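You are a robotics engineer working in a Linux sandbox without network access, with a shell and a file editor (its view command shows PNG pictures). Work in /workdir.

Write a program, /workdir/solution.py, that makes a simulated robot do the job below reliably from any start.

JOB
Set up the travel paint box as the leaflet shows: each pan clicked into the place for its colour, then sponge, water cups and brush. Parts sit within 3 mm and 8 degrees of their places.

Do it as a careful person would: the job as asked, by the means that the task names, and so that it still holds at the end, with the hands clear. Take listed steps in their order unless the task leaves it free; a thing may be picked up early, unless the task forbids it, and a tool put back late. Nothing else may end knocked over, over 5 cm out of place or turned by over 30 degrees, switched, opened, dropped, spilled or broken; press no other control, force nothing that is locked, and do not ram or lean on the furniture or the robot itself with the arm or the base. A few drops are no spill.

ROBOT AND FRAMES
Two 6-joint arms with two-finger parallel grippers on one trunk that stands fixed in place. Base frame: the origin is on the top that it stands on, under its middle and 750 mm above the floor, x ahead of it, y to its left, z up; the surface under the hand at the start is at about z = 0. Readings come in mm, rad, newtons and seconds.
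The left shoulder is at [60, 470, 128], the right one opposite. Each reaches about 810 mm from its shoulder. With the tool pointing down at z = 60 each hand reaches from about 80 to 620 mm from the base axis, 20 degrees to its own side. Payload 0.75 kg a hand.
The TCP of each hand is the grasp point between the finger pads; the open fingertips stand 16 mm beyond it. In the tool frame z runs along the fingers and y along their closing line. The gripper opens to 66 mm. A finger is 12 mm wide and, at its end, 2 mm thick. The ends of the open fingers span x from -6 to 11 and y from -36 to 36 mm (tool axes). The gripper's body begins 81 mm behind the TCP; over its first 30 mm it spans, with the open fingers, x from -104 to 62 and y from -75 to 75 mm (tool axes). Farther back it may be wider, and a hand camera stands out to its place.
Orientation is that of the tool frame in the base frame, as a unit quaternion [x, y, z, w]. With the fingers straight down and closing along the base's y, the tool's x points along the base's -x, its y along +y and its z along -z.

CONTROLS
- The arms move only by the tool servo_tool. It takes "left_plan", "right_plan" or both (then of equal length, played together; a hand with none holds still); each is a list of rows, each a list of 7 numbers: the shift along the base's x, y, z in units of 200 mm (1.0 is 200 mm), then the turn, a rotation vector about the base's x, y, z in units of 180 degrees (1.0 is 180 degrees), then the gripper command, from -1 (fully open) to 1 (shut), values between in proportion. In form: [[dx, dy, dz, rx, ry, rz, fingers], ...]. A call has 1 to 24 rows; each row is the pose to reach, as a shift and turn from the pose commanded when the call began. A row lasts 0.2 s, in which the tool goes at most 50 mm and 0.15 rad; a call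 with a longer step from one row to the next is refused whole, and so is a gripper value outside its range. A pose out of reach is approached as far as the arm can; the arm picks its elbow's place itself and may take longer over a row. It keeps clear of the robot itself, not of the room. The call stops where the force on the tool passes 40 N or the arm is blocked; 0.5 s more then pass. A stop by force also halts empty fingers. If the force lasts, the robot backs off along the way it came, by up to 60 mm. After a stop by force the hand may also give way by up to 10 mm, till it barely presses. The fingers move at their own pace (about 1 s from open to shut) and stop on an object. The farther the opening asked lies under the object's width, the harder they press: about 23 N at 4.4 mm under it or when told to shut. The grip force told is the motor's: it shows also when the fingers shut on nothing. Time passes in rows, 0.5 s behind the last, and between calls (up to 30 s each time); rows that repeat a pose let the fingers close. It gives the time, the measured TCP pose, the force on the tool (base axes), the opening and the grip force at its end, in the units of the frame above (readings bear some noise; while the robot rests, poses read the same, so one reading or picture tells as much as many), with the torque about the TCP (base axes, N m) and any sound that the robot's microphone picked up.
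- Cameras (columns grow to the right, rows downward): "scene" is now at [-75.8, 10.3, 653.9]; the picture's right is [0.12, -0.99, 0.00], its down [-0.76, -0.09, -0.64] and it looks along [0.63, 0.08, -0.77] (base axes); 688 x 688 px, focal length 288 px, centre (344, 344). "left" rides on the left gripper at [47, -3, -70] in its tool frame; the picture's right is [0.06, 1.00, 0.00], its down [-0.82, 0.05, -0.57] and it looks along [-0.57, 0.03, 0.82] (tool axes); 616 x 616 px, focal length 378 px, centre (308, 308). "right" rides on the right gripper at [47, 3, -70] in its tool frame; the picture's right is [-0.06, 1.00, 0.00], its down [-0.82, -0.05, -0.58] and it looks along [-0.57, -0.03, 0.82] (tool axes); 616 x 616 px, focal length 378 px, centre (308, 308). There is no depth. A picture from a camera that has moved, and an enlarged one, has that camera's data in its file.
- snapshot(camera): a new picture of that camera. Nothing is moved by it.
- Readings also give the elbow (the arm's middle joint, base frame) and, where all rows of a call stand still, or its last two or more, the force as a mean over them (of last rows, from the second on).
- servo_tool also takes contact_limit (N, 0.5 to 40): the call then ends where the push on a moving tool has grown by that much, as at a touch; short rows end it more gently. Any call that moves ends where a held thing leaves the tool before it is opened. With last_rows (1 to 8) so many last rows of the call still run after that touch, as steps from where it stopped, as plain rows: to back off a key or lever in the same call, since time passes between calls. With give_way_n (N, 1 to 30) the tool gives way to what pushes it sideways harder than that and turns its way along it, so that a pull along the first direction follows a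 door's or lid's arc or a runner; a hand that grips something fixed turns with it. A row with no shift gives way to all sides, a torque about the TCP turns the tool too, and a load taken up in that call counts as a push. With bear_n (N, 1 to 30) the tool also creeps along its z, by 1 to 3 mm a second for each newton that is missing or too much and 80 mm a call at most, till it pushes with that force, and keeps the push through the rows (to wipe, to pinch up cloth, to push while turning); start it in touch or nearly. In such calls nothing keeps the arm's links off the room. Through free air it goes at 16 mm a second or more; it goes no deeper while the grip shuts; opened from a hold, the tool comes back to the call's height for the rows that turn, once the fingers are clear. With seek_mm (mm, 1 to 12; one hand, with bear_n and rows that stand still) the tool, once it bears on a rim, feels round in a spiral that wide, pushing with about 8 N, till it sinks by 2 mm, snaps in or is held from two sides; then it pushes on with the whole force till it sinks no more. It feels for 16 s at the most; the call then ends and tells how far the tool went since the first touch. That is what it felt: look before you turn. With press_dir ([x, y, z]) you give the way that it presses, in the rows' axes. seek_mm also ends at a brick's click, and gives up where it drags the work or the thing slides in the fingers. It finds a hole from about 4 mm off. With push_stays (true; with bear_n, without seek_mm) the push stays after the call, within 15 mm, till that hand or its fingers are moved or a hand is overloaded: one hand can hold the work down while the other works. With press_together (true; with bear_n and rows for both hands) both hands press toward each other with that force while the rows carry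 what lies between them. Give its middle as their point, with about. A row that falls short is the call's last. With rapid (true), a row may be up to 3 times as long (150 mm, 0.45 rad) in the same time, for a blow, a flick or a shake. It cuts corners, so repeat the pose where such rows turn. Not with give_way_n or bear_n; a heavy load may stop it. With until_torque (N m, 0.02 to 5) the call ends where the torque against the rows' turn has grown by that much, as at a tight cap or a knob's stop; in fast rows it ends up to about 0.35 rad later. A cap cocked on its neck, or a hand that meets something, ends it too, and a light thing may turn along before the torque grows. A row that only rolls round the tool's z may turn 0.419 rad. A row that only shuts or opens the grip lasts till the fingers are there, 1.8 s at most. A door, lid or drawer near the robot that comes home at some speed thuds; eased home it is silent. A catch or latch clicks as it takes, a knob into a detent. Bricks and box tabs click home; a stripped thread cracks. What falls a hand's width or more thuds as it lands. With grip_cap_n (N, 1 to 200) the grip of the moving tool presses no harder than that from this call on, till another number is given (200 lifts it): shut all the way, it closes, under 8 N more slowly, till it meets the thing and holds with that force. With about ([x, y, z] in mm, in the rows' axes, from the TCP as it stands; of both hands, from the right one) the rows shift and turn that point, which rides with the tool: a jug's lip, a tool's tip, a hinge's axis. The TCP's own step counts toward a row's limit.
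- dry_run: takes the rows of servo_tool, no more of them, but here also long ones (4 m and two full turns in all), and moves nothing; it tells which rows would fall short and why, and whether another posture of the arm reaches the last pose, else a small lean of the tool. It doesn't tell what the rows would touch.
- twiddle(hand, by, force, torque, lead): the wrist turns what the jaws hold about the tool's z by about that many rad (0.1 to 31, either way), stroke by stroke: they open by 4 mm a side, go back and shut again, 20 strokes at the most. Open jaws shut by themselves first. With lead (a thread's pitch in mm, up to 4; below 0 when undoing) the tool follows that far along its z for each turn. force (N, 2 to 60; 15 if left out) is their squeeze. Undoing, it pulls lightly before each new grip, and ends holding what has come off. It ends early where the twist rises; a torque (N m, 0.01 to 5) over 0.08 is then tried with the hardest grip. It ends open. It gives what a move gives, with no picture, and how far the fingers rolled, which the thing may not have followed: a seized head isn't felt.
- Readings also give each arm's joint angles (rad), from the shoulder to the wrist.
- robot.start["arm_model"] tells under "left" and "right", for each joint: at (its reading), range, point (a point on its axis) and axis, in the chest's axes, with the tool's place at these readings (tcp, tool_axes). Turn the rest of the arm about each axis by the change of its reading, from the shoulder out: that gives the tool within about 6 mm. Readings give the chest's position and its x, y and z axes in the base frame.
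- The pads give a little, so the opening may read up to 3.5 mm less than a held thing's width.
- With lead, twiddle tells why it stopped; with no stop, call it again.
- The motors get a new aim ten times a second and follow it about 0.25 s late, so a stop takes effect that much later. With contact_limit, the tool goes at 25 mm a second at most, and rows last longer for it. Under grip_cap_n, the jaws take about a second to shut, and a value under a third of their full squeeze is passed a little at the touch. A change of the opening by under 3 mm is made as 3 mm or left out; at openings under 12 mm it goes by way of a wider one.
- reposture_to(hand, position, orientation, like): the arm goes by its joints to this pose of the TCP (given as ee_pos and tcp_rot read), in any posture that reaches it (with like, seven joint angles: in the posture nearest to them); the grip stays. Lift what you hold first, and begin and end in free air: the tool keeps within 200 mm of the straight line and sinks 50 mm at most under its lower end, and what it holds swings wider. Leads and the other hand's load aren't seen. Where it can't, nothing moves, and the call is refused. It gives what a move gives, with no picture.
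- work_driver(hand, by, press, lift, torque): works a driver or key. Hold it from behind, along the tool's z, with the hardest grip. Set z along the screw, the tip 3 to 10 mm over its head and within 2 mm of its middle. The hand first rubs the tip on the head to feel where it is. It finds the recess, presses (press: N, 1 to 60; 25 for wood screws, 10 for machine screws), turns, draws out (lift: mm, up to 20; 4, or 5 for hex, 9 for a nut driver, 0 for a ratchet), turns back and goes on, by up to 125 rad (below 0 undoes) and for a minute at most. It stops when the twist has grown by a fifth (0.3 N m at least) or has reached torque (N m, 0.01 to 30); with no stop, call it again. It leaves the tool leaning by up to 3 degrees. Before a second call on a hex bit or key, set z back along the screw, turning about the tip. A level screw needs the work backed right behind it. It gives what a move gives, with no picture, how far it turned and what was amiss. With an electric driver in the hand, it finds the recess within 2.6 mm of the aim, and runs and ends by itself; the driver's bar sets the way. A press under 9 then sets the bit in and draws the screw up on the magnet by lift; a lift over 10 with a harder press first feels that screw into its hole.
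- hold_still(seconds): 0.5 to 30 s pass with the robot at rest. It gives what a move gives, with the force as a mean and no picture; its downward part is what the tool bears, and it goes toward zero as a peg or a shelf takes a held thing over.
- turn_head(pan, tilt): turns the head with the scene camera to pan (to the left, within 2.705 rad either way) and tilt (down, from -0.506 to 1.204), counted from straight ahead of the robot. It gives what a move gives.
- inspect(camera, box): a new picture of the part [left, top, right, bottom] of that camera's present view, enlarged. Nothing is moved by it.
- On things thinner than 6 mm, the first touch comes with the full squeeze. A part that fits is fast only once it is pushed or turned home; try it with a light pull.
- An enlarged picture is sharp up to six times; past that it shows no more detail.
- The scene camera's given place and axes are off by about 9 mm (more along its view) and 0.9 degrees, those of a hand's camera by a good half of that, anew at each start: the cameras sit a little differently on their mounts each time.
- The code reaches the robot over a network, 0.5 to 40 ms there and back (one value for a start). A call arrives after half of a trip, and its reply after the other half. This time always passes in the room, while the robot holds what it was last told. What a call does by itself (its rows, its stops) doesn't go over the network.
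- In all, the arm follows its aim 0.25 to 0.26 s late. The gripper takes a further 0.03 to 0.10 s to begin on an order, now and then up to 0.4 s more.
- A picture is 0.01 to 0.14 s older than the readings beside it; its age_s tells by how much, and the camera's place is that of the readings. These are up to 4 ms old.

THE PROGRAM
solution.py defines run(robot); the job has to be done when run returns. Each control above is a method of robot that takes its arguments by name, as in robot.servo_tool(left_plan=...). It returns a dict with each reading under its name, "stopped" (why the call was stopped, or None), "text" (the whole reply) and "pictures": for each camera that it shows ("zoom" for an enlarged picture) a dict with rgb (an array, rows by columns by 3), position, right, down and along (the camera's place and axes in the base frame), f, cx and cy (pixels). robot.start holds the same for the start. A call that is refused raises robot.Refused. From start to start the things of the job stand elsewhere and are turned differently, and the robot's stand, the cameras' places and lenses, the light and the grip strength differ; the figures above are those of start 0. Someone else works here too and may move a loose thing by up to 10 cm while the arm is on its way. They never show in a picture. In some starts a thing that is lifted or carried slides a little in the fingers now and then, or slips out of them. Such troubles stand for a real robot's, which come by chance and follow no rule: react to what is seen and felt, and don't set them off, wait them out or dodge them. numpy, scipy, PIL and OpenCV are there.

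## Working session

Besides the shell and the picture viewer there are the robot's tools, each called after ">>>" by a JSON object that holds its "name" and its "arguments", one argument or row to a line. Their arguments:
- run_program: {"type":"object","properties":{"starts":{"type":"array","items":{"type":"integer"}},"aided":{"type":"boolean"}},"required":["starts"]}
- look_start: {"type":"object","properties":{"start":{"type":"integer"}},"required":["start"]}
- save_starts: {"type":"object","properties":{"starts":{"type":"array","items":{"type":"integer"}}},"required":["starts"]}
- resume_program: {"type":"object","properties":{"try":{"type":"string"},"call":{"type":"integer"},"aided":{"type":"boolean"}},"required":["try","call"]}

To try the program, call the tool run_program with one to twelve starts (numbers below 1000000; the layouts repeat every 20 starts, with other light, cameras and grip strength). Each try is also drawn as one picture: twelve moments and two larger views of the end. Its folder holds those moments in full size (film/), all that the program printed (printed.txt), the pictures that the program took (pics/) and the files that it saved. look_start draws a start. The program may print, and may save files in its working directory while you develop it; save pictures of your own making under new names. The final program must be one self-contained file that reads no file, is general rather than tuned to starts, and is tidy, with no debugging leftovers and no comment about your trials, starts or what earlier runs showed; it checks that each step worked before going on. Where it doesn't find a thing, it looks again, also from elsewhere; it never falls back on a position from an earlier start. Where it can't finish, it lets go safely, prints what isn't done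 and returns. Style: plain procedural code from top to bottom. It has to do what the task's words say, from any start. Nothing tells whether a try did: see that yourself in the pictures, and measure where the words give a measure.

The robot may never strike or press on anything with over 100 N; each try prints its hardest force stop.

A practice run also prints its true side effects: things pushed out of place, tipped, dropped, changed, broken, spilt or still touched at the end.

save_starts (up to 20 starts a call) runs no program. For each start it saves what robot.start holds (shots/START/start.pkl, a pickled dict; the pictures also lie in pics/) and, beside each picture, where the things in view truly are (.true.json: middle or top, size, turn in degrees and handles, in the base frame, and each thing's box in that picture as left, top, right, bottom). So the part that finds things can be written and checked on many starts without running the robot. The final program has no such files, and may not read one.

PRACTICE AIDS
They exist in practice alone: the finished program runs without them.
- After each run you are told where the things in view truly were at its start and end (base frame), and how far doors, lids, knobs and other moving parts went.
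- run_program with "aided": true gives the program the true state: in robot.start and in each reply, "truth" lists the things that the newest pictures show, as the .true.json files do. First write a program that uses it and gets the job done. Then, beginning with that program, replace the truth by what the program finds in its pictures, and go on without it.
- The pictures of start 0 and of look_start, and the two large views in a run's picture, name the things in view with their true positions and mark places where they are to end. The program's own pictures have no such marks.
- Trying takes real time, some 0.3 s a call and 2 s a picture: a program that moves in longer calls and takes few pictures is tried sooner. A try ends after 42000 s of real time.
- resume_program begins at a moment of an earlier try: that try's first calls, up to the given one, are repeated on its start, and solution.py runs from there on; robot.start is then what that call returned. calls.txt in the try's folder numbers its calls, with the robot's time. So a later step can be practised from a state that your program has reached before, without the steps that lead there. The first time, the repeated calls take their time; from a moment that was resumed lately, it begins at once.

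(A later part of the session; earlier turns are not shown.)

```bash
cd /workdir && cat src/p3_vision.py src/p4_motion.py
```

```text
# ---------------------------------------------------------------- fitting models to pictures

def camera_pose(picture):
    axes = np.c_[picture["right"], picture["down"], picture["along"]]
    return pose(Rotation.from_matrix(axes).as_matrix(), picture["position"])


def make_view(picture, T, solids=()):
    """A picture with the pose of its camera and the solids that may hide things in it."""
    return {"rgb": np.asarray(picture["rgb"], np.float32), "T": T, "f": picture["f"],
            "c": np.array([picture["cx"], picture["cy"]]) - 0.5, "solids": list(solids)}


def project(view, X):
    local = (X - view["T"][:3, 3]) @ view["T"][:3, :3]
    return local[..., :2] / np.maximum(local[..., 2:], 1) * view["f"] + view["c"]


def rays(view, u):
    flat = (np.asarray(u, float) - view["c"]) / view["f"]
    return np.concatenate([flat, np.ones_like(flat[..., :1])], -1) @ view["T"][:3, :3].T


def on_level(view, u, z):
    """Where the rays through the pixels u meet the height z."""
    eye, ray = view["T"][:3, 3], rays(view, u)
    return eye + ray * (z - eye[2]) / np.minimum(ray[..., 2:], -1e-3)


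def sample(image, u, blank=0):
    flat = np.clip(u, -9999, 9999).reshape(len(u), -1, 2).astype(np.float32)
    values = cv2.remap(image, flat[..., 0], flat[..., 1], cv2.INTER_LINEAR, borderValue=(blank,) * 3)
    return values.reshape(u.shape[:-1] + image.shape[2:])


def in_sight(view, X, margin=3):
    u = project(view, X)
    seen = ((u > margin) & (u < np.array(view["rgb"].shape[1::-1]) - 1 - margin)).all(1)
    for planes in view["solids"]:
        seen &= ~hides(planes, view["T"][:3, 3], X)
    return seen


def facing(model, eyes):
    """Which edge pieces show from the eyes (given in the model's frame)."""
    to_eye = unit(eyes[..., None, :] - model[:, :3])
    a, b = (to_eye * model[:, 9:12]).sum(-1), (to_eye * model[:, 12:15]).sum(-1)
    return np.where(model[:, 15] == OUTLINE, a * b < 0, a > 0.22)


def match_edges(view, model, T, reach):
    """Seeks each visible edge piece of the model within reach (mm) across itself.

    Gives the pieces' places, the planes through the eye in which the picture shows them,
    how strongly it shows them (0 to 1), and their lengths as seen."""
    eye = view["T"][:3, 3]
    model = model[facing(model, apply(inverse(T), eye))]
    model = model[in_sight(view, apply(T, model[:, :3]))]
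    X = apply(T, model[:, :3])
    if len(X) < 6:
        return X[:0], X[:0], np.zeros(0), np.zeros(0)
    u = project(view, X)
    scale = view["f"] / ((X - eye) @ view["T"][:3, 2])
    along = project(view, X + model[:, 3:6] @ T[:3, :3].T) - u
    across = unit(along[:, ::-1] * (1, -1))
    to_bright = ((project(view, X + model[:, 6:9] @ T[:3, :3].T) - u) * across).sum(1)
    across[to_bright < 0] *= -1
    pixel = 1 / np.median(scale)
    step = max(min(0.5 * pixel, 0.2), reach / 14)
    edge_blur, rib_blur = max(0.8 * pixel, 0.12 * reach) / step, max(0.8, pixel) / step
    is_rib = model[:, 15] == RIB
    n = int(reach / step + 3 * (rib_blur if is_rib.any() else edge_blur)) + 2
    offsets = np.arange(-n, n + 1) * step
    grid = (u[:, None, None] + (across * scale[:, None])[:, None, None] * offsets[:, None, None]
            + along[:, None, None] * np.linspace(-0.4, 0.4, 5)[:, None])
    profile = sample(view["rgb"], grid, np.nan).mean(2)
    level = gaussian_filter1d(profile, 2 * edge_blur, axis=1, truncate=2, mode="nearest")
    level = np.nanmean(np.nan_to_num(level[:, n - 1:n + 2], nan=99), axis=(1, 2))[:, None] + 20
    slope = gaussian_filter1d(profile, edge_blur, order=1, axis=1, truncate=3) * (2.5 * edge_blur)
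    signed = np.abs(model[:, 6:9]).any(1)[:, None]
    response = np.where(signed, (slope.mean(2) + slope.max(2)) / 2, np.sqrt((slope ** 2).mean(2)) * 1.2)
    if is_rib.any():
        grey = profile[is_rib].mean(2)
        response[is_rib] = gaussian_filter1d(grey, rib_blur, order=2, axis=1, truncate=3) * (-4 * rib_blur ** 2)
    is_groove = model[:, 15] == GROOVE
    if is_groove.any():
        grey, blur = profile[is_groove].mean(2), max(0.25, 0.9 * pixel) / step
        response[is_groove] = gaussian_filter1d(grey, blur, order=2, axis=1, truncate=4) * (12 * blur ** 2)
    response = np.nan_to_num(response / level)
    low, mid, high = response[:, :-2], response[:, 1:-1], response[:, 2:]
    offsets = offsets[1:-1]
    strength = np.clip(mid, 0, None) ** 2 / (mid ** 2 + 0.08 ** 2)
    strength *= (mid >= low) & (mid > high) & (np.abs(offsets) <= reach)
    best = np.arange(len(u)), np.argmax(strength * (1 + 0.3 * np.tanh(mid)) / (1 + (offsets / reach) ** 2), 1)
    low, mid, high = low[best], mid[best], high[best]
    shift = offsets[best[1]] + step * np.clip((low - high) / (2 * (low - 2 * mid + high) - 1e-9), -1, 1)
    found = u + across * (shift * scale)[:, None]
    planes = unit(np.cross(rays(view, found), rays(view, found + along)))
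    return X, planes, strength[best], np.linalg.norm(along, axis=1) / scale


def fit_model(view, model, T, reaches, prior=None, spread=(30, 30, 30, 1, 1, 1)):
    """Refines the pose T of a model, held to the prior within spread (mm and rad).

    Gives the pose, the share of the visible edge length that fits, and that length."""
    eye, prior, spread = view["T"][:3, 3], T if prior is None else prior, np.array(spread, float)
    pixel = np.linalg.norm(T[:3, 3] - eye) / view["f"]
    for reach in reaches:
        reach = max(reach, 1.5 * pixel)
        X, planes, strength, length = match_edges(view, model, T, reach)
        if len(X) == 0:
            return T, 0.0, 0.0
        local = apply(inverse(T), X)
        for noise in (reach / 2, reach / 3, reach / 5):
            X = apply(T, local)
            miss = ((X - eye) * planes).sum(1)
            J = np.c_[planes, np.cross(X - T[:3, 3], planes)]
            weight = strength * length / (noise ** 2 + miss ** 2) / 6
            H = (J.T * weight) @ J + np.diag(spread ** -2)
            T = nudged(T, -np.linalg.solve(H, J.T @ (weight * miss) + difference(T, prior) / spread ** 2))
    miss = ((apply(T, local) - eye) * planes).sum(1)
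    fits = strength * np.exp(-0.5 * (miss / max(0.3, 0.6 * pixel)) ** 2)
    return T, (fits * length).sum() / length.sum(), length.sum()


def edge_maps(view, centre, cell, half):
    """Edge strength round centre on a coarse grid: 16 signed and 8 unsigned directions."""
    eye = view["T"][:3, 3]
    far, z = np.linalg.norm(centre - eye), unit(centre - eye)
    x = unit(np.cross(view["T"][:3, 1], z))
    R = np.c_[x, np.cross(z, x), z]
    fine = (np.arange(4 * (2 * half + 1)) - 4 * half - 1.5) * cell / 4
    X = centre + fine[None, :, None] * R[:, 0] + fine[:, None, None] * R[:, 1]
    blur = 0.12 * cell * view["f"] / far
    image = cv2.GaussianBlur(view["rgb"], (0, 0), blur) if blur > 0.5 else view["rgb"]
    image = cv2.GaussianBlur(sample(image, project(view, X), np.nan), (0, 0), 0.8)
    level = cv2.blur(np.nan_to_num(image.mean(2), nan=99), (5, 5))[..., None] + 20
    gx, gy = (np.nan_to_num(cv2.Sobel(image, cv2.CV_32F, *d) / level) * 0.35 for d in ((1, 0), (0, 1)))
    total = (gx ** 2 + gy ** 2).sum(2) + 1e-6
    maps = np.zeros((24, 2 * half + 1, 2 * half + 1), np.float32)
    for k in range(8):
        g = gx * np.float32(np.cos(k * np.pi / 8)) + gy * np.float32(np.sin(k * np.pi / 8))
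        power = (g ** 2).sum(2)
        strength = power / (power + 3 * 0.08 ** 2) * (power / total) ** 3
        rising = g.sum(2) > 0
        for i, m in ((k, strength * rising), (k + 8, strength * ~rising), (k + 16, strength)):
            wide = 0.6 * cv2.dilate(m, np.ones((8, 8))) + 0.4 * cv2.dilate(m, np.ones((4, 4)))
            maps[i] = wide[2::4, 2::4]
    return maps, R, far


def propose(view, model, turns, centre, radius, cell, count):
    """The poses within radius of centre, as seen, in which the model best meets the edges."""
    own = int(1.2 * np.linalg.norm(model[:, :3], axis=1).max() / cell) + 1
    free = int(np.ceil(radius / cell))
    maps, R, far = edge_maps(view, centre, cell, own + free)
    local = np.einsum("ji,hjk->hik", R, turns).astype(np.float32)
    h, k = np.nonzero(facing(model, -far * local[:, 2]))
    X, D, B = (np.einsum("nij,nj->ni", local[h], model[k, i:i + 3].astype(np.float32)) for i in (0, 3, 6))
    u = X[:, :2] * far / (far + X[:, 2:])
    D, B = (V[:, :2] - V[:, 2:] * u / far for V in (D, B))
    across = D[:, ::-1] * (1, -1)
    across[(across * B).sum(1) < 0] *= -1
    way = np.round(np.arctan2(across[:, 1], across[:, 0]) * 8 / np.pi).astype(int) % 16
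    way = np.where(np.abs(B).any(1), way, 16 + way % 8)
    at = np.clip(np.round(u / cell).astype(int) + own, 0, 2 * own)
    used, column = np.unique(np.ravel_multi_index((way, at[:, 1], at[:, 0]), (24, 2 * own + 1, 2 * own + 1)),
                             return_inverse=True)
    windows = np.lib.stride_tricks.sliding_window_view(maps - 0.4, (2 * free + 1,) * 2, axis=(1, 2))
    windows = windows[np.unravel_index(used, windows.shape[:3])].reshape(len(used), -1)
    lengths = csr_matrix((np.linalg.norm(D, axis=1).astype(np.float32), (h, column)), (len(turns), len(used)))
    scores = lengths @ windows
    shifts = (np.stack(np.unravel_index(scores.argmax(1), (2 * free + 1,) * 2), 1) - free) * cell
    poses = []
    for i in np.argsort(-scores.max(1))[:40 * count]:
        T = pose(turns[i], centre + R[:, 1] * shifts[i, 0] + R[:, 0] * shifts[i, 1])
        if all(np.linalg.norm(T[:3, 3] - P[:3, 3]) > 3 * cell or T[:3, 2] @ P[:3, 2] < 0.93
               or abs(T[:3, 1] @ P[:3, 1]) < 0.96 for P in poses):
            poses.append(T)
        if len(poses) == count:
            break
    return poses


def turn_grid(spins, step=15):
    """Orientations: z axes all over the sphere, each with so many spins in half a turn."""
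    turns = []
    for tilt in np.radians(np.arange(0, 181, step)):
        ways = max(1, int(round(360 * np.sin(tilt) / step)))
        for way in np.arange(ways) * 2 * np.pi / ways:
            lean = turn(way * EZ) @ turn(tilt * EY)
            turns += [lean @ turn(a * EZ) for a in np.arange(spins) * np.pi / spins]
    return np.array(turns)


# ---------------------------------------------------------------- moving the arms
# "Read" angles are those that the motors tell; true poses are corrected by the calibration.
# The aim is the pose last commanded; the joints trail it by their friction and their load.

LOWEST = np.array([-3.0, -1.78, 0.45, -3.0, 0.3, -3.0])
HIGHEST = np.array([3.0, 1.18, 3.0, 3.0, 2.15, 3.0])


def read_pose(cell, hand):
    reply = cell["reply"]
    return pose(Rotation.from_quat(reply[hand + "_tcp_rot"]).as_matrix(), reply[hand + "_ee_pos"])


def read_angles(cell, hand):
    """The joint angles, refined by the tool pose, which reads finer than they do."""
    q = np.delete(np.array(cell["reply"][hand + "_joint angles"], float), 2)
    now, J = forward(hand, q)
    weight = np.array([1, 1, 1, 200, 200, 200])
    J = J * weight[:, None]
    return q + np.linalg.solve(J.T @ J + 25 * np.eye(6), J.T @ (difference(read_pose(cell, hand), now) * weight))


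def weight_torques(hand, q):
    """The torque (N m) that the arm's own weight puts on each joint."""
    T, J = forward(hand, q)
    torques = -0.9 * (J[2] + np.cross(J[3:].T, -110 * T[:3, 2])[:, 2])
    fore = 0.45 * 300 * np.sin(q[1] + q[2])
    torques[1:3] += fore + 1.2 * (59.55 * np.cos(q[1]) + 300 * np.sin(q[1])), fore
    return torques * 0.00981


def true_pose(cell, hand):
    q, errors = read_angles(cell, hand), cell[hand]["errors"]
    return forward(hand, q + errors[:6] + errors[6:12] * weight_torques(hand, q))[0]


def angles_for(cell, hand, T):
    """The read angles at which the tool truly has the pose T; None if it can't."""
    q, errors = backward(hand, T), cell[hand]["errors"]
    if q is None:
        return None
    q = q - errors[:6] - errors[6:12] * weight_torques(hand, q)
    return q if (q > LOWEST).all() and (q < HIGHEST).all() else None


def lag(hand, q, ways):
    """How far the aim must lead the joints that last moved in these ways (+1 or -1)."""
    load = weight_torques(hand, q)[1]
    return (np.array([0, -3.5 - 2.45 * load, -8, 0, 0, 0])
            + ways * (4, 12 + 1.1 * abs(load), 9.5, 4, 5, 5)) / 1000


def send(cell, control, **arguments):
    reply = getattr(cell["robot"], control)(**arguments)
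    cell["reply"] = reply
    return reply


def play(cell, hand, aims, hold=0, **options):
    """Runs the aim through these joint angles, in as few calls as their number allows."""
    arm = cell[hand]
    poses = []
    for a, b in zip([backward(hand, arm["aim"])] + list(aims), aims):
        step = difference(forward(hand, b)[0], forward(hand, a)[0])
        n = int(max(np.linalg.norm(step[:3]) / 46, np.linalg.norm(step[3:]) / 0.135)) + 1
        poses += [forward(hand, a + (b - a) * (i + 1) / n)[0] for i in range(n)]
    poses += poses[-1:] * hold
    for first in range(0, len(poses), 24):
        part = poses[first:first + 24]
        rows = [(difference(T, arm["aim"]) / (200, 200, 200, np.pi, np.pi, np.pi)).tolist() + [arm["grip"]]
                for T in part]
        reply = send(cell, "servo_tool", **{hand + "_plan": rows}, **options)
        arm["aim"] = part[-1]
        if reply["stopped"]:
            break
    return reply


def straight(hand, q0, q1, pace=40):
    """Joint angles that take the tool in a straight line between two postures."""
    A, B = forward(hand, q0)[0], forward(hand, q1)[0]
    n = int(max(np.linalg.norm(B[:3, 3] - A[:3, 3]) / pace, np.abs(q1 - q0).max() * 300 / pace)) + 1
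    path = []
    for t in np.arange(1, n + 1) / n:
        between = (1 - t) * q0 + t * q1
        z = unit((1 - t) * A[:3, 2] + t * B[:3, 2])
        x = unit(np.cross(EY, z))
        q = backward(hand, pose(np.c_[x, np.cross(z, x), z], (1 - t) * A[:3, 3] + t * B[:3, 3]))
        path.append(between if q is None else np.r_[q[:5], between[5]])
    return path


def follow(cell, hand, path, hold=2, **options):
    """Takes the joints along a path of read angles, leading each by its lag."""
    arm = cell[hand]
    turning, aims = read_angles(cell, hand), []
    for q in path:
        moves = np.where((q - turning) * arm["ways"] > 0, True, np.abs(q - turning) > 0.002)
        arm["ways"] = np.where(moves, np.sign(q - turning), arm["ways"])
        turning = np.where(moves, q, turning)
        aims.append(q + lag(hand, q, arm["ways"]))
    return play(cell, hand, aims, hold, **options)


def move_to(cell, hand, T, pace=40, **options):
    return follow(cell, hand, straight(hand, read_angles(cell, hand), angles_for(cell, hand, T), pace), **options)


def set_aim(cell, hand, T):
    """Goes by the joints to the read pose T, after which the aim is known again."""
    send(cell, "reposture_to", hand=hand, position=T[:3, 3].tolist(),
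         orientation=Rotation.from_matrix(T[:3, :3]).as_quat().tolist())
    cell[hand]["aim"] = T


def set_gap(cell, hand, gap, **options):
    cell[hand]["grip"] = float(np.clip(1 - gap / 33, -1, 1))
    return play(cell, hand, [backward(hand, cell[hand]["aim"])], **options)
```

```bash
cd /workdir && cat src/p5_calibrate.py src/p6_world.py src/p7_seeing.py
```

```text
# ---------------------------------------------------------------- calibration
# Each arm has 18 errors: joint offsets, joint flex under weight, and its camera's place.

ERROR_SPREAD = np.r_[0.04, 0.04, 0.04, 0.04, 0.04, 0.08, [1e-6, 0.003, 0.003, 0.003, 0.003, 1e-6], 5, 5, 5, [0.012] * 3]


def mount(cell, hand):
    return nudged(cell[hand]["mount"], cell[hand]["errors"][12:])


def take_picture(cell, camera, box=None):
    if box is None:
        return cell["robot"].snapshot(camera=camera)["pictures"][camera]
    return cell["robot"].inspect(camera=camera, box=[int(v) for v in box])["pictures"]["zoom"]


def hand_view(cell, hand, solids=()):
    tool = true_pose(cell, hand)
    fingers = [solid(apply(tool, P)) for P in finger_points(cell["reply"][hand + "_finger_gap"] - 1.5)]
    return make_view(take_picture(cell, hand), tool @ mount(cell, hand), fingers + list(solids))


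def refit_box(view, T, reaches=(4, 3, 2, 1, 1)):
    return fit_model(view, BOX_MODEL, T, reaches, spread=(20, 20, 20, 0.05, 0.05, 0.05))


def find_box(view, guess, radius, wobble):
    """The box's pose as this view shows it, or None."""
    steps = np.arange(-wobble, wobble + 0.01, 0.05)
    turns = np.array([turn((a, b, c)) @ guess[:3, :3] for a in steps for b in steps for c in steps])
    starts = propose(view, BOX_MODEL, turns, guess[:3, 3], radius, 3.5, 6) + [guess]
    T = max((refit_box(view, T, (9, 7, 5, 3, 2, 1)) for T in starts), key=lambda fit: fit[1])[0]
    T, share, _ = max((refit_box(view, shifted(T, T[:3, 1] * 23 * k), (7, 5, 3, 2, 1, 1)) for k in (-1, 0, 1)),
                      key=lambda fit: fit[1])
    return T if share > 0.6 else None


def see_fingers(cell, hand, view):
    """The camera's place on the hand as the fingers in its picture tell it, or None."""
    model = finger_model(cell["reply"][hand + "_finger_gap"])
    view = dict(view, T=cell[hand]["mount"], solids=[])
    fits = [fit_model(view, model, pose(p=start), (8, 6, 4, 2, 1, 0.5, 0.5), pose(), (5, 5, 5, 0.012, 0.012, 0.012))
            for start in ((0, 0, 0), (4, 0, 0), (-4, 0, 0), (0, 4, 0), (0, -4, 0))]
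    T, share, _ = max(fits, key=lambda fit: fit[1])
    return inverse(T) @ cell[hand]["mount"] if share > 0.85 else None


def solve_errors(cell):
    """Finds the box's place and the arms' errors that explain all sightings of box and fingers."""
    def box_pose(x):
        return pose(turn(x[2] * EZ), (x[0], x[1], RIB_LEVEL))

    def misses(x):
        errors = dict(zip(SIDE, x[3:].reshape(2, 18) * ERROR_SPREAD))
        out = [x[3:]]
        for hand, q, load, box, fingers in cell["sightings"]:
            e = errors[hand]
            camera = nudged(cell[hand]["mount"], e[12:])
            seen = forward(hand, q + e[:6] + e[6:12] * load)[0] @ camera @ box
            out.append(difference(seen, box_pose(x)) / (0.5, 0.5, 0.7, 0.004, 0.004, 0.003))
            if fingers is not None:
                out.append(difference(camera @ inverse(fingers) @ pose(p=(4, 0, 12)), pose(p=(4, 0, 12)))
                           / (0.3, 0.3, 0.5, 0.012, 0.012, 0.008))
        return np.concatenate(out + [difference(box_pose(x), cell["box_guess"])[[0, 1, 5]] / (10, 10, 0.02)])

    start = np.r_[cell["box"][:2, 3], turn_vector(cell["box"][:3, :3])[2],
                  np.ravel([cell[hand]["errors"] / ERROR_SPREAD for hand in SIDE])]
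    x = least_squares(misses, start, loss="soft_l1", f_scale=2, x_scale="jac", max_nfev=12).x
    cell["box"] = box_pose(x)
    for hand, errors in zip(SIDE, x[3:].reshape(2, 18) * ERROR_SPREAD):
        cell[hand]["errors"] = errors
    return misses(x)


def viewing_pose(cell, hand, target, far, R):
    """The tool pose with the axes R whose camera has the target, so far away, above the fingers."""
    camera = pose(R) @ mount(cell, hand)
    return pose(R, target - camera[:3, 3] - far * unit(camera[:3, 2] - 0.3 * camera[:3, 1]))


def calibrate(cell, hand):
    """Looks at the empty box from postures that differ as much as they can."""
    random, postures = np.random.default_rng(0), []
    for _ in range(1500):
        R = turn(np.r_[random.uniform(-0.55, 0.55, 2), 0]) @ turn(random.uniform(-np.pi, np.pi) * EZ) @ DOWN
        T = viewing_pose(cell, hand, cell["box"][:3, 3], random.uniform(170, 290), R)
        q = angles_for(cell, hand, T)
        steep = -(T @ mount(cell, hand))[2, 2] > 0.72
        if q is not None and steep and T[2, 3] > 85 and 170 < T[0, 3] < 390 and abs(q[5]) < 2.7:
            postures.append(q)
    postures = np.array(postures)
    chosen = [postures[np.argmin(np.abs(postures[:, 3]) + np.abs(postures[:, 1:3].sum(1) + postures[:, 4] - np.pi))]]
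    for _ in range(8):
        gaps = np.linalg.norm((postures[:, None] - np.array(chosen)) * (3, 3, 2, 1.5, 1.5, 0.5), axis=2).min(1)
        chosen.append(postures[np.argmax(gaps)])
    shots, earlier = [], cell["sightings"]
    for q in sorted(chosen, key=lambda q: q[5]):
        follow(cell, hand, straight(hand, read_angles(cell, hand), q), hold=4)
        view = hand_view(cell, hand)
        shots.append((read_angles(cell, hand), view, see_fingers(cell, hand, view)))
    for search in (True, False):
        cell["sightings"], errors = list(earlier), cell[hand]["errors"]
        for q, view, fingers in shots:
            load = weight_torques(hand, q)
            camera = forward(hand, q + errors[:6] + errors[6:12] * load)[0] @ mount(cell, hand)
            guess = view["T"] @ inverse(camera) @ cell["box"]
            box, share, _ = (find_box(view, guess, 45, 0.1), 1, 0) if search else refit_box(view, guess)
            if box is not None and share > 0.6:
                cell["sightings"].append((hand, q, load, inverse(view["T"]) @ box, fingers))
        solve_errors(cell)
    return len(cell["sightings"]) - len(earlier) >= 5


# ---------------------------------------------------------------- the kit and its surroundings

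BOARD_LEVEL = 13.0
BOARD = ((-102, -311, -18), (400, 311, -5))
LEAFLET = np.array([(226 + d + 152 * t, y, -5 + 263 * t) for d in (0, 8) for y in (-213, 213) for t in (0, 1)])
FITTINGS = [BOARD, ((-61, -120, -5), (61, 120, 0.5)), ((60, -120, -5), (197, 120, 3)),
            ((-70, -90, -5), (-62, 90, 3)), ((-40, 120, -5), (40, 129, 3)), ((-40, -129, -5), (40, -120, 3)),
            ((-61.7, -120, -5), (-59.3, 120, 10)), ((59.3, -120, -5), (64, 120, 10)),
            ((-61, 117.7, -5), (61, 120, 10)), ((-61, -120, -5), (61, -117.7, 10)),
            ((-41, 84, -5), (41, 106, 3.3)), ((-47, -113, -5), (47, -73, 2.6)),
            ((-8, -5.1, -5), (8, 0.1, 12)), ((-8, -59.8, -5), (8, -54.6, 12)),
            ((164, -222, -5), (184, -213, 15)), ((164, -277, -5), (184, -268, 15))]

# The leaflet's steps: the back row, then the front row, each listed from right to left.
ROWS = (("purple", "pink", "red", "orange", "yellow", "white"), ("black", "grey", "brown", "green", "teal", "blue"))


def spins(count):
    return [turn(a * EZ) for a in np.arange(count) * 2 * np.pi / count]


def prism(radius, low, high, sides=12):
    return np.array([R @ (radius, 0, z) for R in spins(sides) for z in (low, high)])


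# Of each kind: its edge models, the corners of its hull, the turns that leave it looking the same,
# the turns to try when seeking it and the grain (mm) of that search.
KINDS = {
    "pan": {"models": [pan_model(False), pan_model(True)], "hull": corners((-9.5, -15, -6), (9.5, 15, 6)),
            "same": spins(2), "turns": turn_grid(14), "grain": 1.6},
    "sponge": {"models": [block_model((16, 76, 20), 4)], "hull": corners((-8, -38, -10), (8, 38, 10)),
               "same": [R @ F for R in spins(2) for F in (np.eye(3), DOWN)],
               "turns": turn_grid(18)[:turn_grid(18).shape[0] * 5 // 9], "grain": 2.6},
    "cup": {"models": [cup_model()], "hull": prism(17.6, -13.85, 13.85), "same": spins(18),
            "turns": turn_grid(1, 10), "grain": 1.6},
    "brush": {"models": [brush_model()], "hull": prism(4.3, -71, 71, 8), "same": spins(24),
              "turns": np.array([R @ turn(a * EY) for R in spins(120) for a in (1.42, 1.57, 1.72)]), "grain": 3.0},
}


def list_things():
    """The parts in the order of the leaflet, each with its place in the box's frame."""
    across = turn(np.pi / 2 * EZ)
    places = [("pan", colour, pose(across, (x, -53.2 + 23 * i, 3.0)))
              for row, x in zip(ROWS, (27.2, -27.2)) for i, colour in enumerate(row)]
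    places += [("sponge", "yellow", pose(across, (0, 95, 7))),
               ("cup", "back", pose(p=(27.2, -93.35, 10.85))), ("cup", "front", pose(p=(-27.2, -93.35, 10.85))),
               ("brush", "travel", pose(turn(-np.pi / 2 * EX), (0, 3, 11.2)))]
    return [{"kind": kind, "name": name, "place": place, "T": None, "done": False} for kind, name, place in places]


def hull_of(thing, grow=0.0):
    return moved_solid(thing["T"], solid(KINDS[thing["kind"]]["hull"]) - (0, 0, 0, grow))


def fixed_solids(cell):
    """The table first, then board, box, leaflet, wall, and the robot's own mast and arm bases."""
    kit = [solid(corners(*ends)) for ends in FITTINGS] + [solid(LEAFLET)]
    own = [corners((690, -900, 0), (900, 900, 900)), prism(52, 0, 90), prism(32, 90, 500) - (15, 0, 0)]
    own += [prism(r, 0, top) + (60, 470 * s, 0) for s in (1, -1) for r, top in ((108, 22), (72, 170))]
    return ([np.array([[0, 0, 1.0, 0]])] + [moved_solid(cell["box"], planes) for planes in kit]
            + [solid(points) for points in own])


def other_solids(cell, thing=None, grow=0.0):
    return [hull_of(other, grow) for other in cell["things"] if other is not thing and other["T"] is not None]


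def least_clearance(solids, X):
    return np.min([clearance(planes, X).min(-1) for planes in solids], 0)


def on_board(cell, X, margin=0.0):
    local = apply(inverse(cell["box"]), X)[..., :2]
    return ((local > np.array(BOARD[0][:2]) + margin) & (local < np.array(BOARD[1][:2]) - margin)).all(-1)


def ground(cell, X):
    return np.where(on_board(cell, X), BOARD_LEVEL, 0.0)


# ---------------------------------------------------------------- finding the parts

def merit(fit):
    return (fit[1] - 0.45) * fit[2]


def fit_kind(view, kind, T, reaches, spread=(10, 10, 10, 0.4, 0.4, 0.4)):
    """The best fit from T on; a pan is also tried as the white one and the other way up."""
    models = KINDS[kind]["models"]
    fit = fit_model(view, models[0], T, reaches, spread=spread)
    if kind != "pan":
        return fit
    return max([fit] + [fit_model(view, model, fit[0] @ pose(R), reaches[-2:], spread=spread)
                        for model, R in ((models[1], None), (models[0], DOWN), (models[1], DOWN))], key=merit)


def seek_kind(view, kind, centre, radius, count=8):
    """The best pose of such a thing within radius of centre, as seen, and how well it fits."""
    model, turns, grain = KINDS[kind]["models"][0], KINDS[kind]["turns"], KINDS[kind]["grain"]
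    reaches = grain * np.array([2, 1.2, 0.7, 0.4])
    fits = [fit_model(view, model, T, reaches[:3], spread=(10, 10, 10, 0.4, 0.4, 0.4))
            for T in propose(view, model, turns, centre, radius, grain, count)]
    return max((fit_kind(view, kind, fit[0], reaches[1:]) for fit in sorted(fits, key=merit)[-3:]), key=merit)


def come_to_rest(cell, view, kind, T):
    """T moved along the line of sight to where the thing meets what lies under it."""
    way = unit(T[:3, 3] - view["T"][:3, 3])
    steps = (np.arange(70, -5, -0.5) - T[2, 3]) / way[2]
    X = apply(T, KINDS[kind]["models"][0][:, :3]) + steps[:, None, None] * way
    touching = least_clearance(fixed_solids(cell)[:4], X) < -0.5
    return shifted(T, way * steps[np.argmax(touching)])


def scene_tiles(cell):
    """Enlarged scene pictures of the board and the table round it, each with its middle."""
    tiles = []
    for x in (-90, 150):
        for y in (-330, -110, 110, 330):
            outline = apply(cell["box"], corners((x - 140, y - 135, -18), (x + 160, y + 135, 20)))
            u = project(cell["scene"], outline)
            middle, half = (u.min(0) + u.max(0)) / 2, np.ptp(u, axis=0).max() / 2
            picture = take_picture(cell, "scene", np.clip(np.r_[middle - half, middle + half], 0, 687))
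            tiles.append(make_view(picture, cell["scene"]["T"]))
    return tiles


def busy_spots(view, image, size):
    """Pixels round which the image has edges in more than one direction, and how much so."""
    shrink = min(1.0, 1 / size)
    small = cv2.resize(image, None, fx=shrink, fy=shrink, interpolation=cv2.INTER_AREA)
    small = cv2.GaussianBlur(np.log(small + 20), (0, 0), 0.8)
    gx, gy = cv2.Sobel(small, cv2.CV_32F, 1, 0), cv2.Sobel(small, cv2.CV_32F, 0, 1)
    power = (gx ** 2 + gy ** 2).sum(2)
    xx, xy, yy = (cv2.GaussianBlur((a * b).sum(2) / (power + 0.4), (0, 0), 7)
                  for a, b in ((gx, gx), (gx, gy), (gy, gy)))
    busy = (xx + yy) / 2 - np.hypot((xx - yy) / 2, xy)
    rows, columns = np.nonzero((busy == cv2.dilate(busy, np.ones((15, 15)))) & (busy > 0.025))
    return (np.c_[columns, rows] + 0.5) / shrink - 0.5, busy[rows, columns]
```

```bash
cd /workdir && cat devhook.py devsetup.py exp.py dev.py dev2.py t_surv.py stats.py
```

```text
import pickle, time
LOG=[]
def send(cell, control, **arguments):
    reply = getattr(cell["robot"], control)(**arguments)
    cell["reply"] = reply
    d={k:v for k,v in reply.items() if k!='pictures'}; d.update(control=control,args=arguments,tag=cell.get('tag'),aim={h:cell[h]['aim'].copy() for h in SIDE}); LOG.append(d)
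    return reply
_take_picture=take_picture
def take_picture(cell,camera,box=None):
    p=_take_picture(cell,camera,box)
    LOG.append(dict(control='picture',camera=camera,box=box,tag=cell.get('tag'),age=p.get('age_s'),
        T=None if camera=='scene' else true_pose(cell,camera)@mount(cell,camera),tool=None if camera=='scene' else true_pose(cell,camera),
        gap=None if camera=='scene' else cell['reply'][camera+'_finger_gap'],boxpose=cell.get('box')))
    return p
def save(cell=None):
    pickle.dump(LOG,open('log.pkl','wb'))
    if cell: pickle.dump({k:v for k,v in cell.items() if k not in('robot','reply')},open('cell.pkl','wb'))
np.set_printoptions(linewidth=200,suppress=True,precision=2)
def set_up(robot):
    cell=dict(robot=robot,reply=robot.start,sightings=[])
    for h in SIDE:
        cell[h]=dict(aim=read_pose(cell,h),grip=-1.,ways=np.zeros(6),errors=np.zeros(18))
        cell[h]['mount']=inverse(read_pose(cell,h))@camera_pose(robot.start['pictures'][h])
    return cell
def park(cell,h):
    move_to(cell,h,pose(DOWN,[300,540*SIDE[h],280]))
def begin(robot,hands=('left',)):
    cell=set_up(robot)
    for h in SIDE:
        park(cell,h); set_aim(cell,h,pose(DOWN,[300,540*SIDE[h],280]))
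    p=take_picture(cell,'scene'); v=make_view(p,camera_pose(p))
    u=project(v,np.array([292,60,18.])); p=take_picture(cell,'scene',np.r_[u-110,u+110]); v=make_view(p,camera_pose(p))
    B=find_box(v,pose(p=(292,60,18)),130,.1)
    cell['box']=cell['box_guess']=pose(turn(turn_vector(B[:3,:3])[2]*EZ),np.r_[B[:2,3],18])
    for h in hands:
        ok=calibrate(cell,h); park(cell,h)
        print(h,ok,len(cell['sightings']),cell[h]['errors']*np.r_[[57]*6,[1000]*6,1,1,1,57,57,57])
    m=solve_errors(cell)
    print('box',difference(cell['box'],pose())*[1,1,1,57,57,57],'rms',np.sqrt((m[36:]**2).mean()),np.abs(m[36:]).max())
    return cell
def D(A,B): return difference(A,B)*[1,1,1,57.3,57.3,57.3]
def tell(cell,h,what):
    r=cell['reply']; extra=[l for l in r['text'].split('\n') if not l.startswith(('left_','right_','time','chest','head','left joints','right joints'))]
    print('  ',what,'F',r[h+'_wrist_force'],'gap',r[h+'_finger_gap'],r[h+'_finger_force'],extra)
PAN=pan_model(True)
def see_pan(view,T):
    far=np.linalg.norm(T[:3,3]-view['T'][:3,3])
    fits=[fit_model(view,PAN,P,(3.2,2,1.1,.6)) for P in propose(view,PAN,turn_grid(14),T[:3,3],12,1.6,10)+[T]]
    return max(fits,key=lambda f:(f[1]-.45)*f[2])
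def run(robot):
    cell=begin(robot); h='left'
    pans=[t for t in robot.start['truth'] if 'pan' in t['name'] and t['tilt']==0 and t['centre'][1]>0 and t['centre'][0]<470]
    names='white yellow orange red pink purple blue teal green brown grey black'.split()
    slots=[(27.2 if i<6 else -27.2,61.8-23*(i%6)) for i in [names.index(t['name'].split()[0]) for t in pans]]
    for n,(t,(sx,sy)) in enumerate(zip(pans,slots)):
        cell['tag']=t['name']; print(t['name'],t['centre'],t['yaw'])
        P=pose(turn(np.radians(t['yaw'])*EZ),t['centre'])
        def grasp(P):
            c=[P@pose(turn(a*EZ)@DOWN,[0,0,1])@pose(p=(-4,0,-16)) for a in (0,np.pi)]
            c=[(abs(angles_for(cell,h,G)[5]),i) for i,G in enumerate(c) if angles_for(cell,h,G) is not None]
            return P@pose(turn(min(c)[1]*np.pi*EZ)@DOWN,[0,0,1])@pose(p=(-4,0,-16))
        G=grasp(P); cell[h]['grip']=1-48/33
        move_to(cell,h,shifted(G,[0,0,70])); move_to(cell,h,shifted(G,[0,0,35]),pace=15,hold=3)
        v=hand_view(cell,h); P2,q,L=see_pan(v,P); print('   seen',D(P2,P),round(q,2))
        G=grasp(P2); move_to(cell,h,G,pace=10); print('   at',D(true_pose(cell,h),G)); 
        set_gap(cell,h,0); tell(cell,h,'shut'); inhand=inverse(true_pose(cell,h))@P2
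        move_to(cell,h,shifted(G,[0,0,60]),pace=15); tell(cell,h,'lift')
        S=cell["box"]@pose(turn(np.pi/2*EZ),(sx,sy,3.))
        if (S@inverse(inhand))[1,0]<0: S=S@pose(turn(np.pi*EZ))
        move_to(cell,h,shifted(S@inverse(inhand),[0,0,50])); move_to(cell,h,shifted(S@inverse(inhand),[0,0,14]),pace=10,hold=3)
        v=hand_view(cell,h); tool=true_pose(cell,h)
        P3,q,L=fit_model(v,PAN,tool@inhand,(3,2,1,.6,.4)); print('   in hand',D(inverse(tool)@P3,inhand),round(q,2),(inverse(tool)@P3)[:3,3]); inhand=inverse(tool)@P3
        v['solids'].append(solid(apply(P3,corners((-9.5,-15,-6),(9.5,15,6)))))
        B,q,L=refit_box(v,cell['box']); print('   box',D(B,cell['box']),round(q,2))
        S=B@inverse(cell['box'])@S
        S=S@pose(turn(np.pi/2*EZ)) if False else S
        def rel(): return D(inverse(S)@true_pose(cell,h)@inhand,pose())
        move_to(cell,h,shifted(S@inverse(inhand),[0,0,5]),pace=5); print('   above',rel())
        for k in range(6):
            move_to(cell,h,shifted(S@inverse(inhand),[0,0,1-4*k]),pace=3); tell(cell,h,'down %d'%k); print('       ',rel())
        if n%2==0:
            for z in (0,3,6,10):
                move_to(cell,h,shifted(S@inverse(inhand),[0,0,z]),pace=3); tell(cell,h,'pull %d'%z); print('       ',rel())
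            move_to(cell,h,shifted(S@inverse(inhand),[0,0,-10]),pace=3); tell(cell,h,'again'); print('       ',rel())
        move_to(cell,h,S@inverse(inhand),pace=5); tell(cell,h,'relax')
        set_gap(cell,h,35); tell(cell,h,'open'); print('       ',rel())
        send(cell,'servo_tool',left_plan=[[0,0,z/200,0,0,0,cell[h]['grip']] for z in (15,30,50,80,110)])
        set_aim(cell,h,read_pose(cell,h)); v=hand_view(cell,h)
        B,q,L=refit_box(v,cell['box']); P4,q4,L=fit_model(v,PAN,S,(3,2,1,.6,.4)); print('   end',D(inverse(B)@P4,inverse(B)@S),(inverse(B)@P4)[:3,3],round(q4,2))
    park(cell,h); save(cell)
import numpy as np, cv2, json, glob, pickle, os
np.set_printoptions(linewidth=200,suppress=True,precision=2)
def loadpic(fn):
    p=json.load(open(fn[:-4]+'.json'))
    for k in ('position','right','down','along'): p[k]=np.array(p[k])
    p['rgb']=cv2.imread(fn)[:,:,::-1].copy(); p['fn']=fn
    return p
def pics(d,pat='*'): return [loadpic(f) for f in sorted(glob.glob(f'{d}/pics/{pat}.png'),key=lambda f:(int(os.path.basename(f).split('_')[0]),f))]
def show(ims,cols=3,size=None,fn='/tmp/v.png'):
    ims=[cv2.resize(i,(size,size),interpolation=cv2.INTER_AREA) if size else i for i in ims]
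    H=max(i.shape[0] for i in ims);W=max(i.shape[1] for i in ims)
    cols=min(cols,len(ims)); rows=(len(ims)+cols-1)//cols
    M=np.zeros((rows*H,cols*W,3),np.uint8)
    for k,i in enumerate(ims):
        if i.ndim==2: i=np.dstack([i]*3)
        M[k//cols*H:k//cols*H+i.shape[0],k%cols*W:k%cols*W+i.shape[1]]=i
    cv2.imwrite(fn,M[:,:,::-1])
from scipy.spatial.transform import Rotation as Rot
def camT(p):
    T=np.eye(4); T[:3,:3]=Rot.from_matrix(np.c_[p['right'],p['down'],p['along']]).as_matrix(); T[:3,3]=p['position']; return T
def proj(p,T,X):
    c=(X-T[:3,3])@T[:3,:3]; return c[...,:2]/c[...,2:]*p['f']+[p['cx']-.5,p['cy']-.5]
def rect(p,T,z,x0,x1,y0,y1,s):
    xs=np.arange(x1,x0,-1/s); ys=np.arange(y1,y0,-1/s)
    X=np.stack(np.broadcast_arrays(xs[:,None],ys[None,:],z),-1).astype(float)
    u=proj(p,T,X).astype(np.float32)
    return cv2.remap(p['rgb'],u[...,0],u[...,1],cv2.INTER_CUBIC)
from dev import loadpic,pics,show,glob,pickle,json,os
from core import *
def overlay(view,items,scale=1,crop=None):
    im=np.uint8(view['rgb']).copy()
    if scale!=1: im=cv2.resize(im,None,fx=scale,fy=scale,interpolation=cv2.INTER_CUBIC)
    for model,T,col in items:
        m=model[facing(model,apply(inverse(T),view['T'][:3,3]))]
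        if not len(m): continue
        X=apply(T,m[:,:3]); X=X[in_sight(view,X)]
        for u in project(view,X): cv2.circle(im,tuple(int(a) for a in np.round(((u+.5)*scale-.5)*8)),9,col,-1,cv2.LINE_AA,3)
    if crop is not None:
        X,w=crop; u=(project(view,np.array(X,float))*scale); r=w*scale*view['f']/np.linalg.norm(X-view['T'][:3,3])
        im=cv2.getRectSubPix(im,(int(2*r),int(2*r)),(float(u[0]),float(u[1])))
    return im
def logged(d):
    L=[l for l in pickle.load(open(d+'/log.pkl','rb')) if l['pics']]
    return list(zip(L,pics(d)[3:]))
def shots(d):
    L=[l for l in pickle.load(open(d+'/log.pkl','rb')) if l['control']=='picture']
    return list(zip(L,pics(d)[3:]))
def topview(v,T,z,x0,x1,y0,y1,s,grid=None):
    xs=np.arange(x1,x0,-1/s); ys=np.arange(y1,y0,-1/s)
    X=np.stack(np.broadcast_arrays(xs[:,None],ys[None,:],z),-1).astype(float)
    im=np.uint8(sample(v['rgb'],project(v,apply(T,X))).clip(0,255))
    return ruled(im,x0,x1,y0,y1,s,grid) if grid else im
def ruled(im,x0,x1,y0,y1,s,grid):
    im=np.ascontiguousarray(im)
    for x in np.arange(np.ceil(x0/grid)*grid,x1,grid):
        r=int(round((x1-x)*s)); im[r:r+1,::4]=(255,0,0); cv2.putText(im,'%g'%x,(0,r),0,.4,(255,255,0),1)
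    for y in np.arange(np.ceil(y0/grid)*grid,y1,grid):
        c=int(round((y1-y)*s)); im[::4,c:c+1]=(255,0,0); cv2.putText(im,'%g'%y,(c,12),0,.4,(255,255,0),1)
    return im
BOXY={0:90,1:140,3:90,8:-10}
def scene_views(s):
    P=pics(f'runs/004_start{s}')[3:]
    v=make_view(P[4],camera_pose(P[4])); true=pose(p=(292,BOXY[s],18))
    B=find_box(v,true,40,.05); fix=true@inverse(B)
    return [make_view(p,fix@camera_pose(p)) for p in P],true,B
from dev2 import *
ims=[]
for s in (0,8,1,3):
    V,B,B0=scene_views(s)
    for v in (V[3],V[5]):
        u,b=busy_spots(v,v['rgb'],v['f']/750)
        im=np.uint8(v['rgb']).copy()
        for p,w in zip(u,b): cv2.circle(im,tuple(int(a) for a in p),4,(0,255,0),-1); cv2.putText(im,'%d'%(w*1000),(int(p[0])+5,int(p[1])),0,.6,(255,0,0),2)
        ims.append(im)
show(ims,4,480)
import json,pickle
for s in range(20):
    th={}
    for c in ('scene','left','right'):
        for t in json.load(open(f'shots/{s}/pics/000_{c}.true.json'))['things']:
            th[(t['name'],tuple(t['centre']))]=t
    st=pickle.load(open(f'shots/{s}/start.pkl','rb'))
    print('== start',s,len(th),st['left_ee_pos'],st['right_ee_pos'],st['head pan, tilt'],st['pictures']['scene']['position'])
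    for k,t in sorted(th.items()):
        flag = '' if t['tilt']==0 and t['foot_top_z'][0]>=12 else '   <<<'
        if flag or 'pan' not in t['name']: print('   ',t['name'],t['centre'],t['size'],t['yaw'],t['tilt'],t['foot_top_z'],flag, {a:b for a,b in t.items() if a not in('name','centre','size','yaw','tilt','foot_top_z','box')} or '')
```

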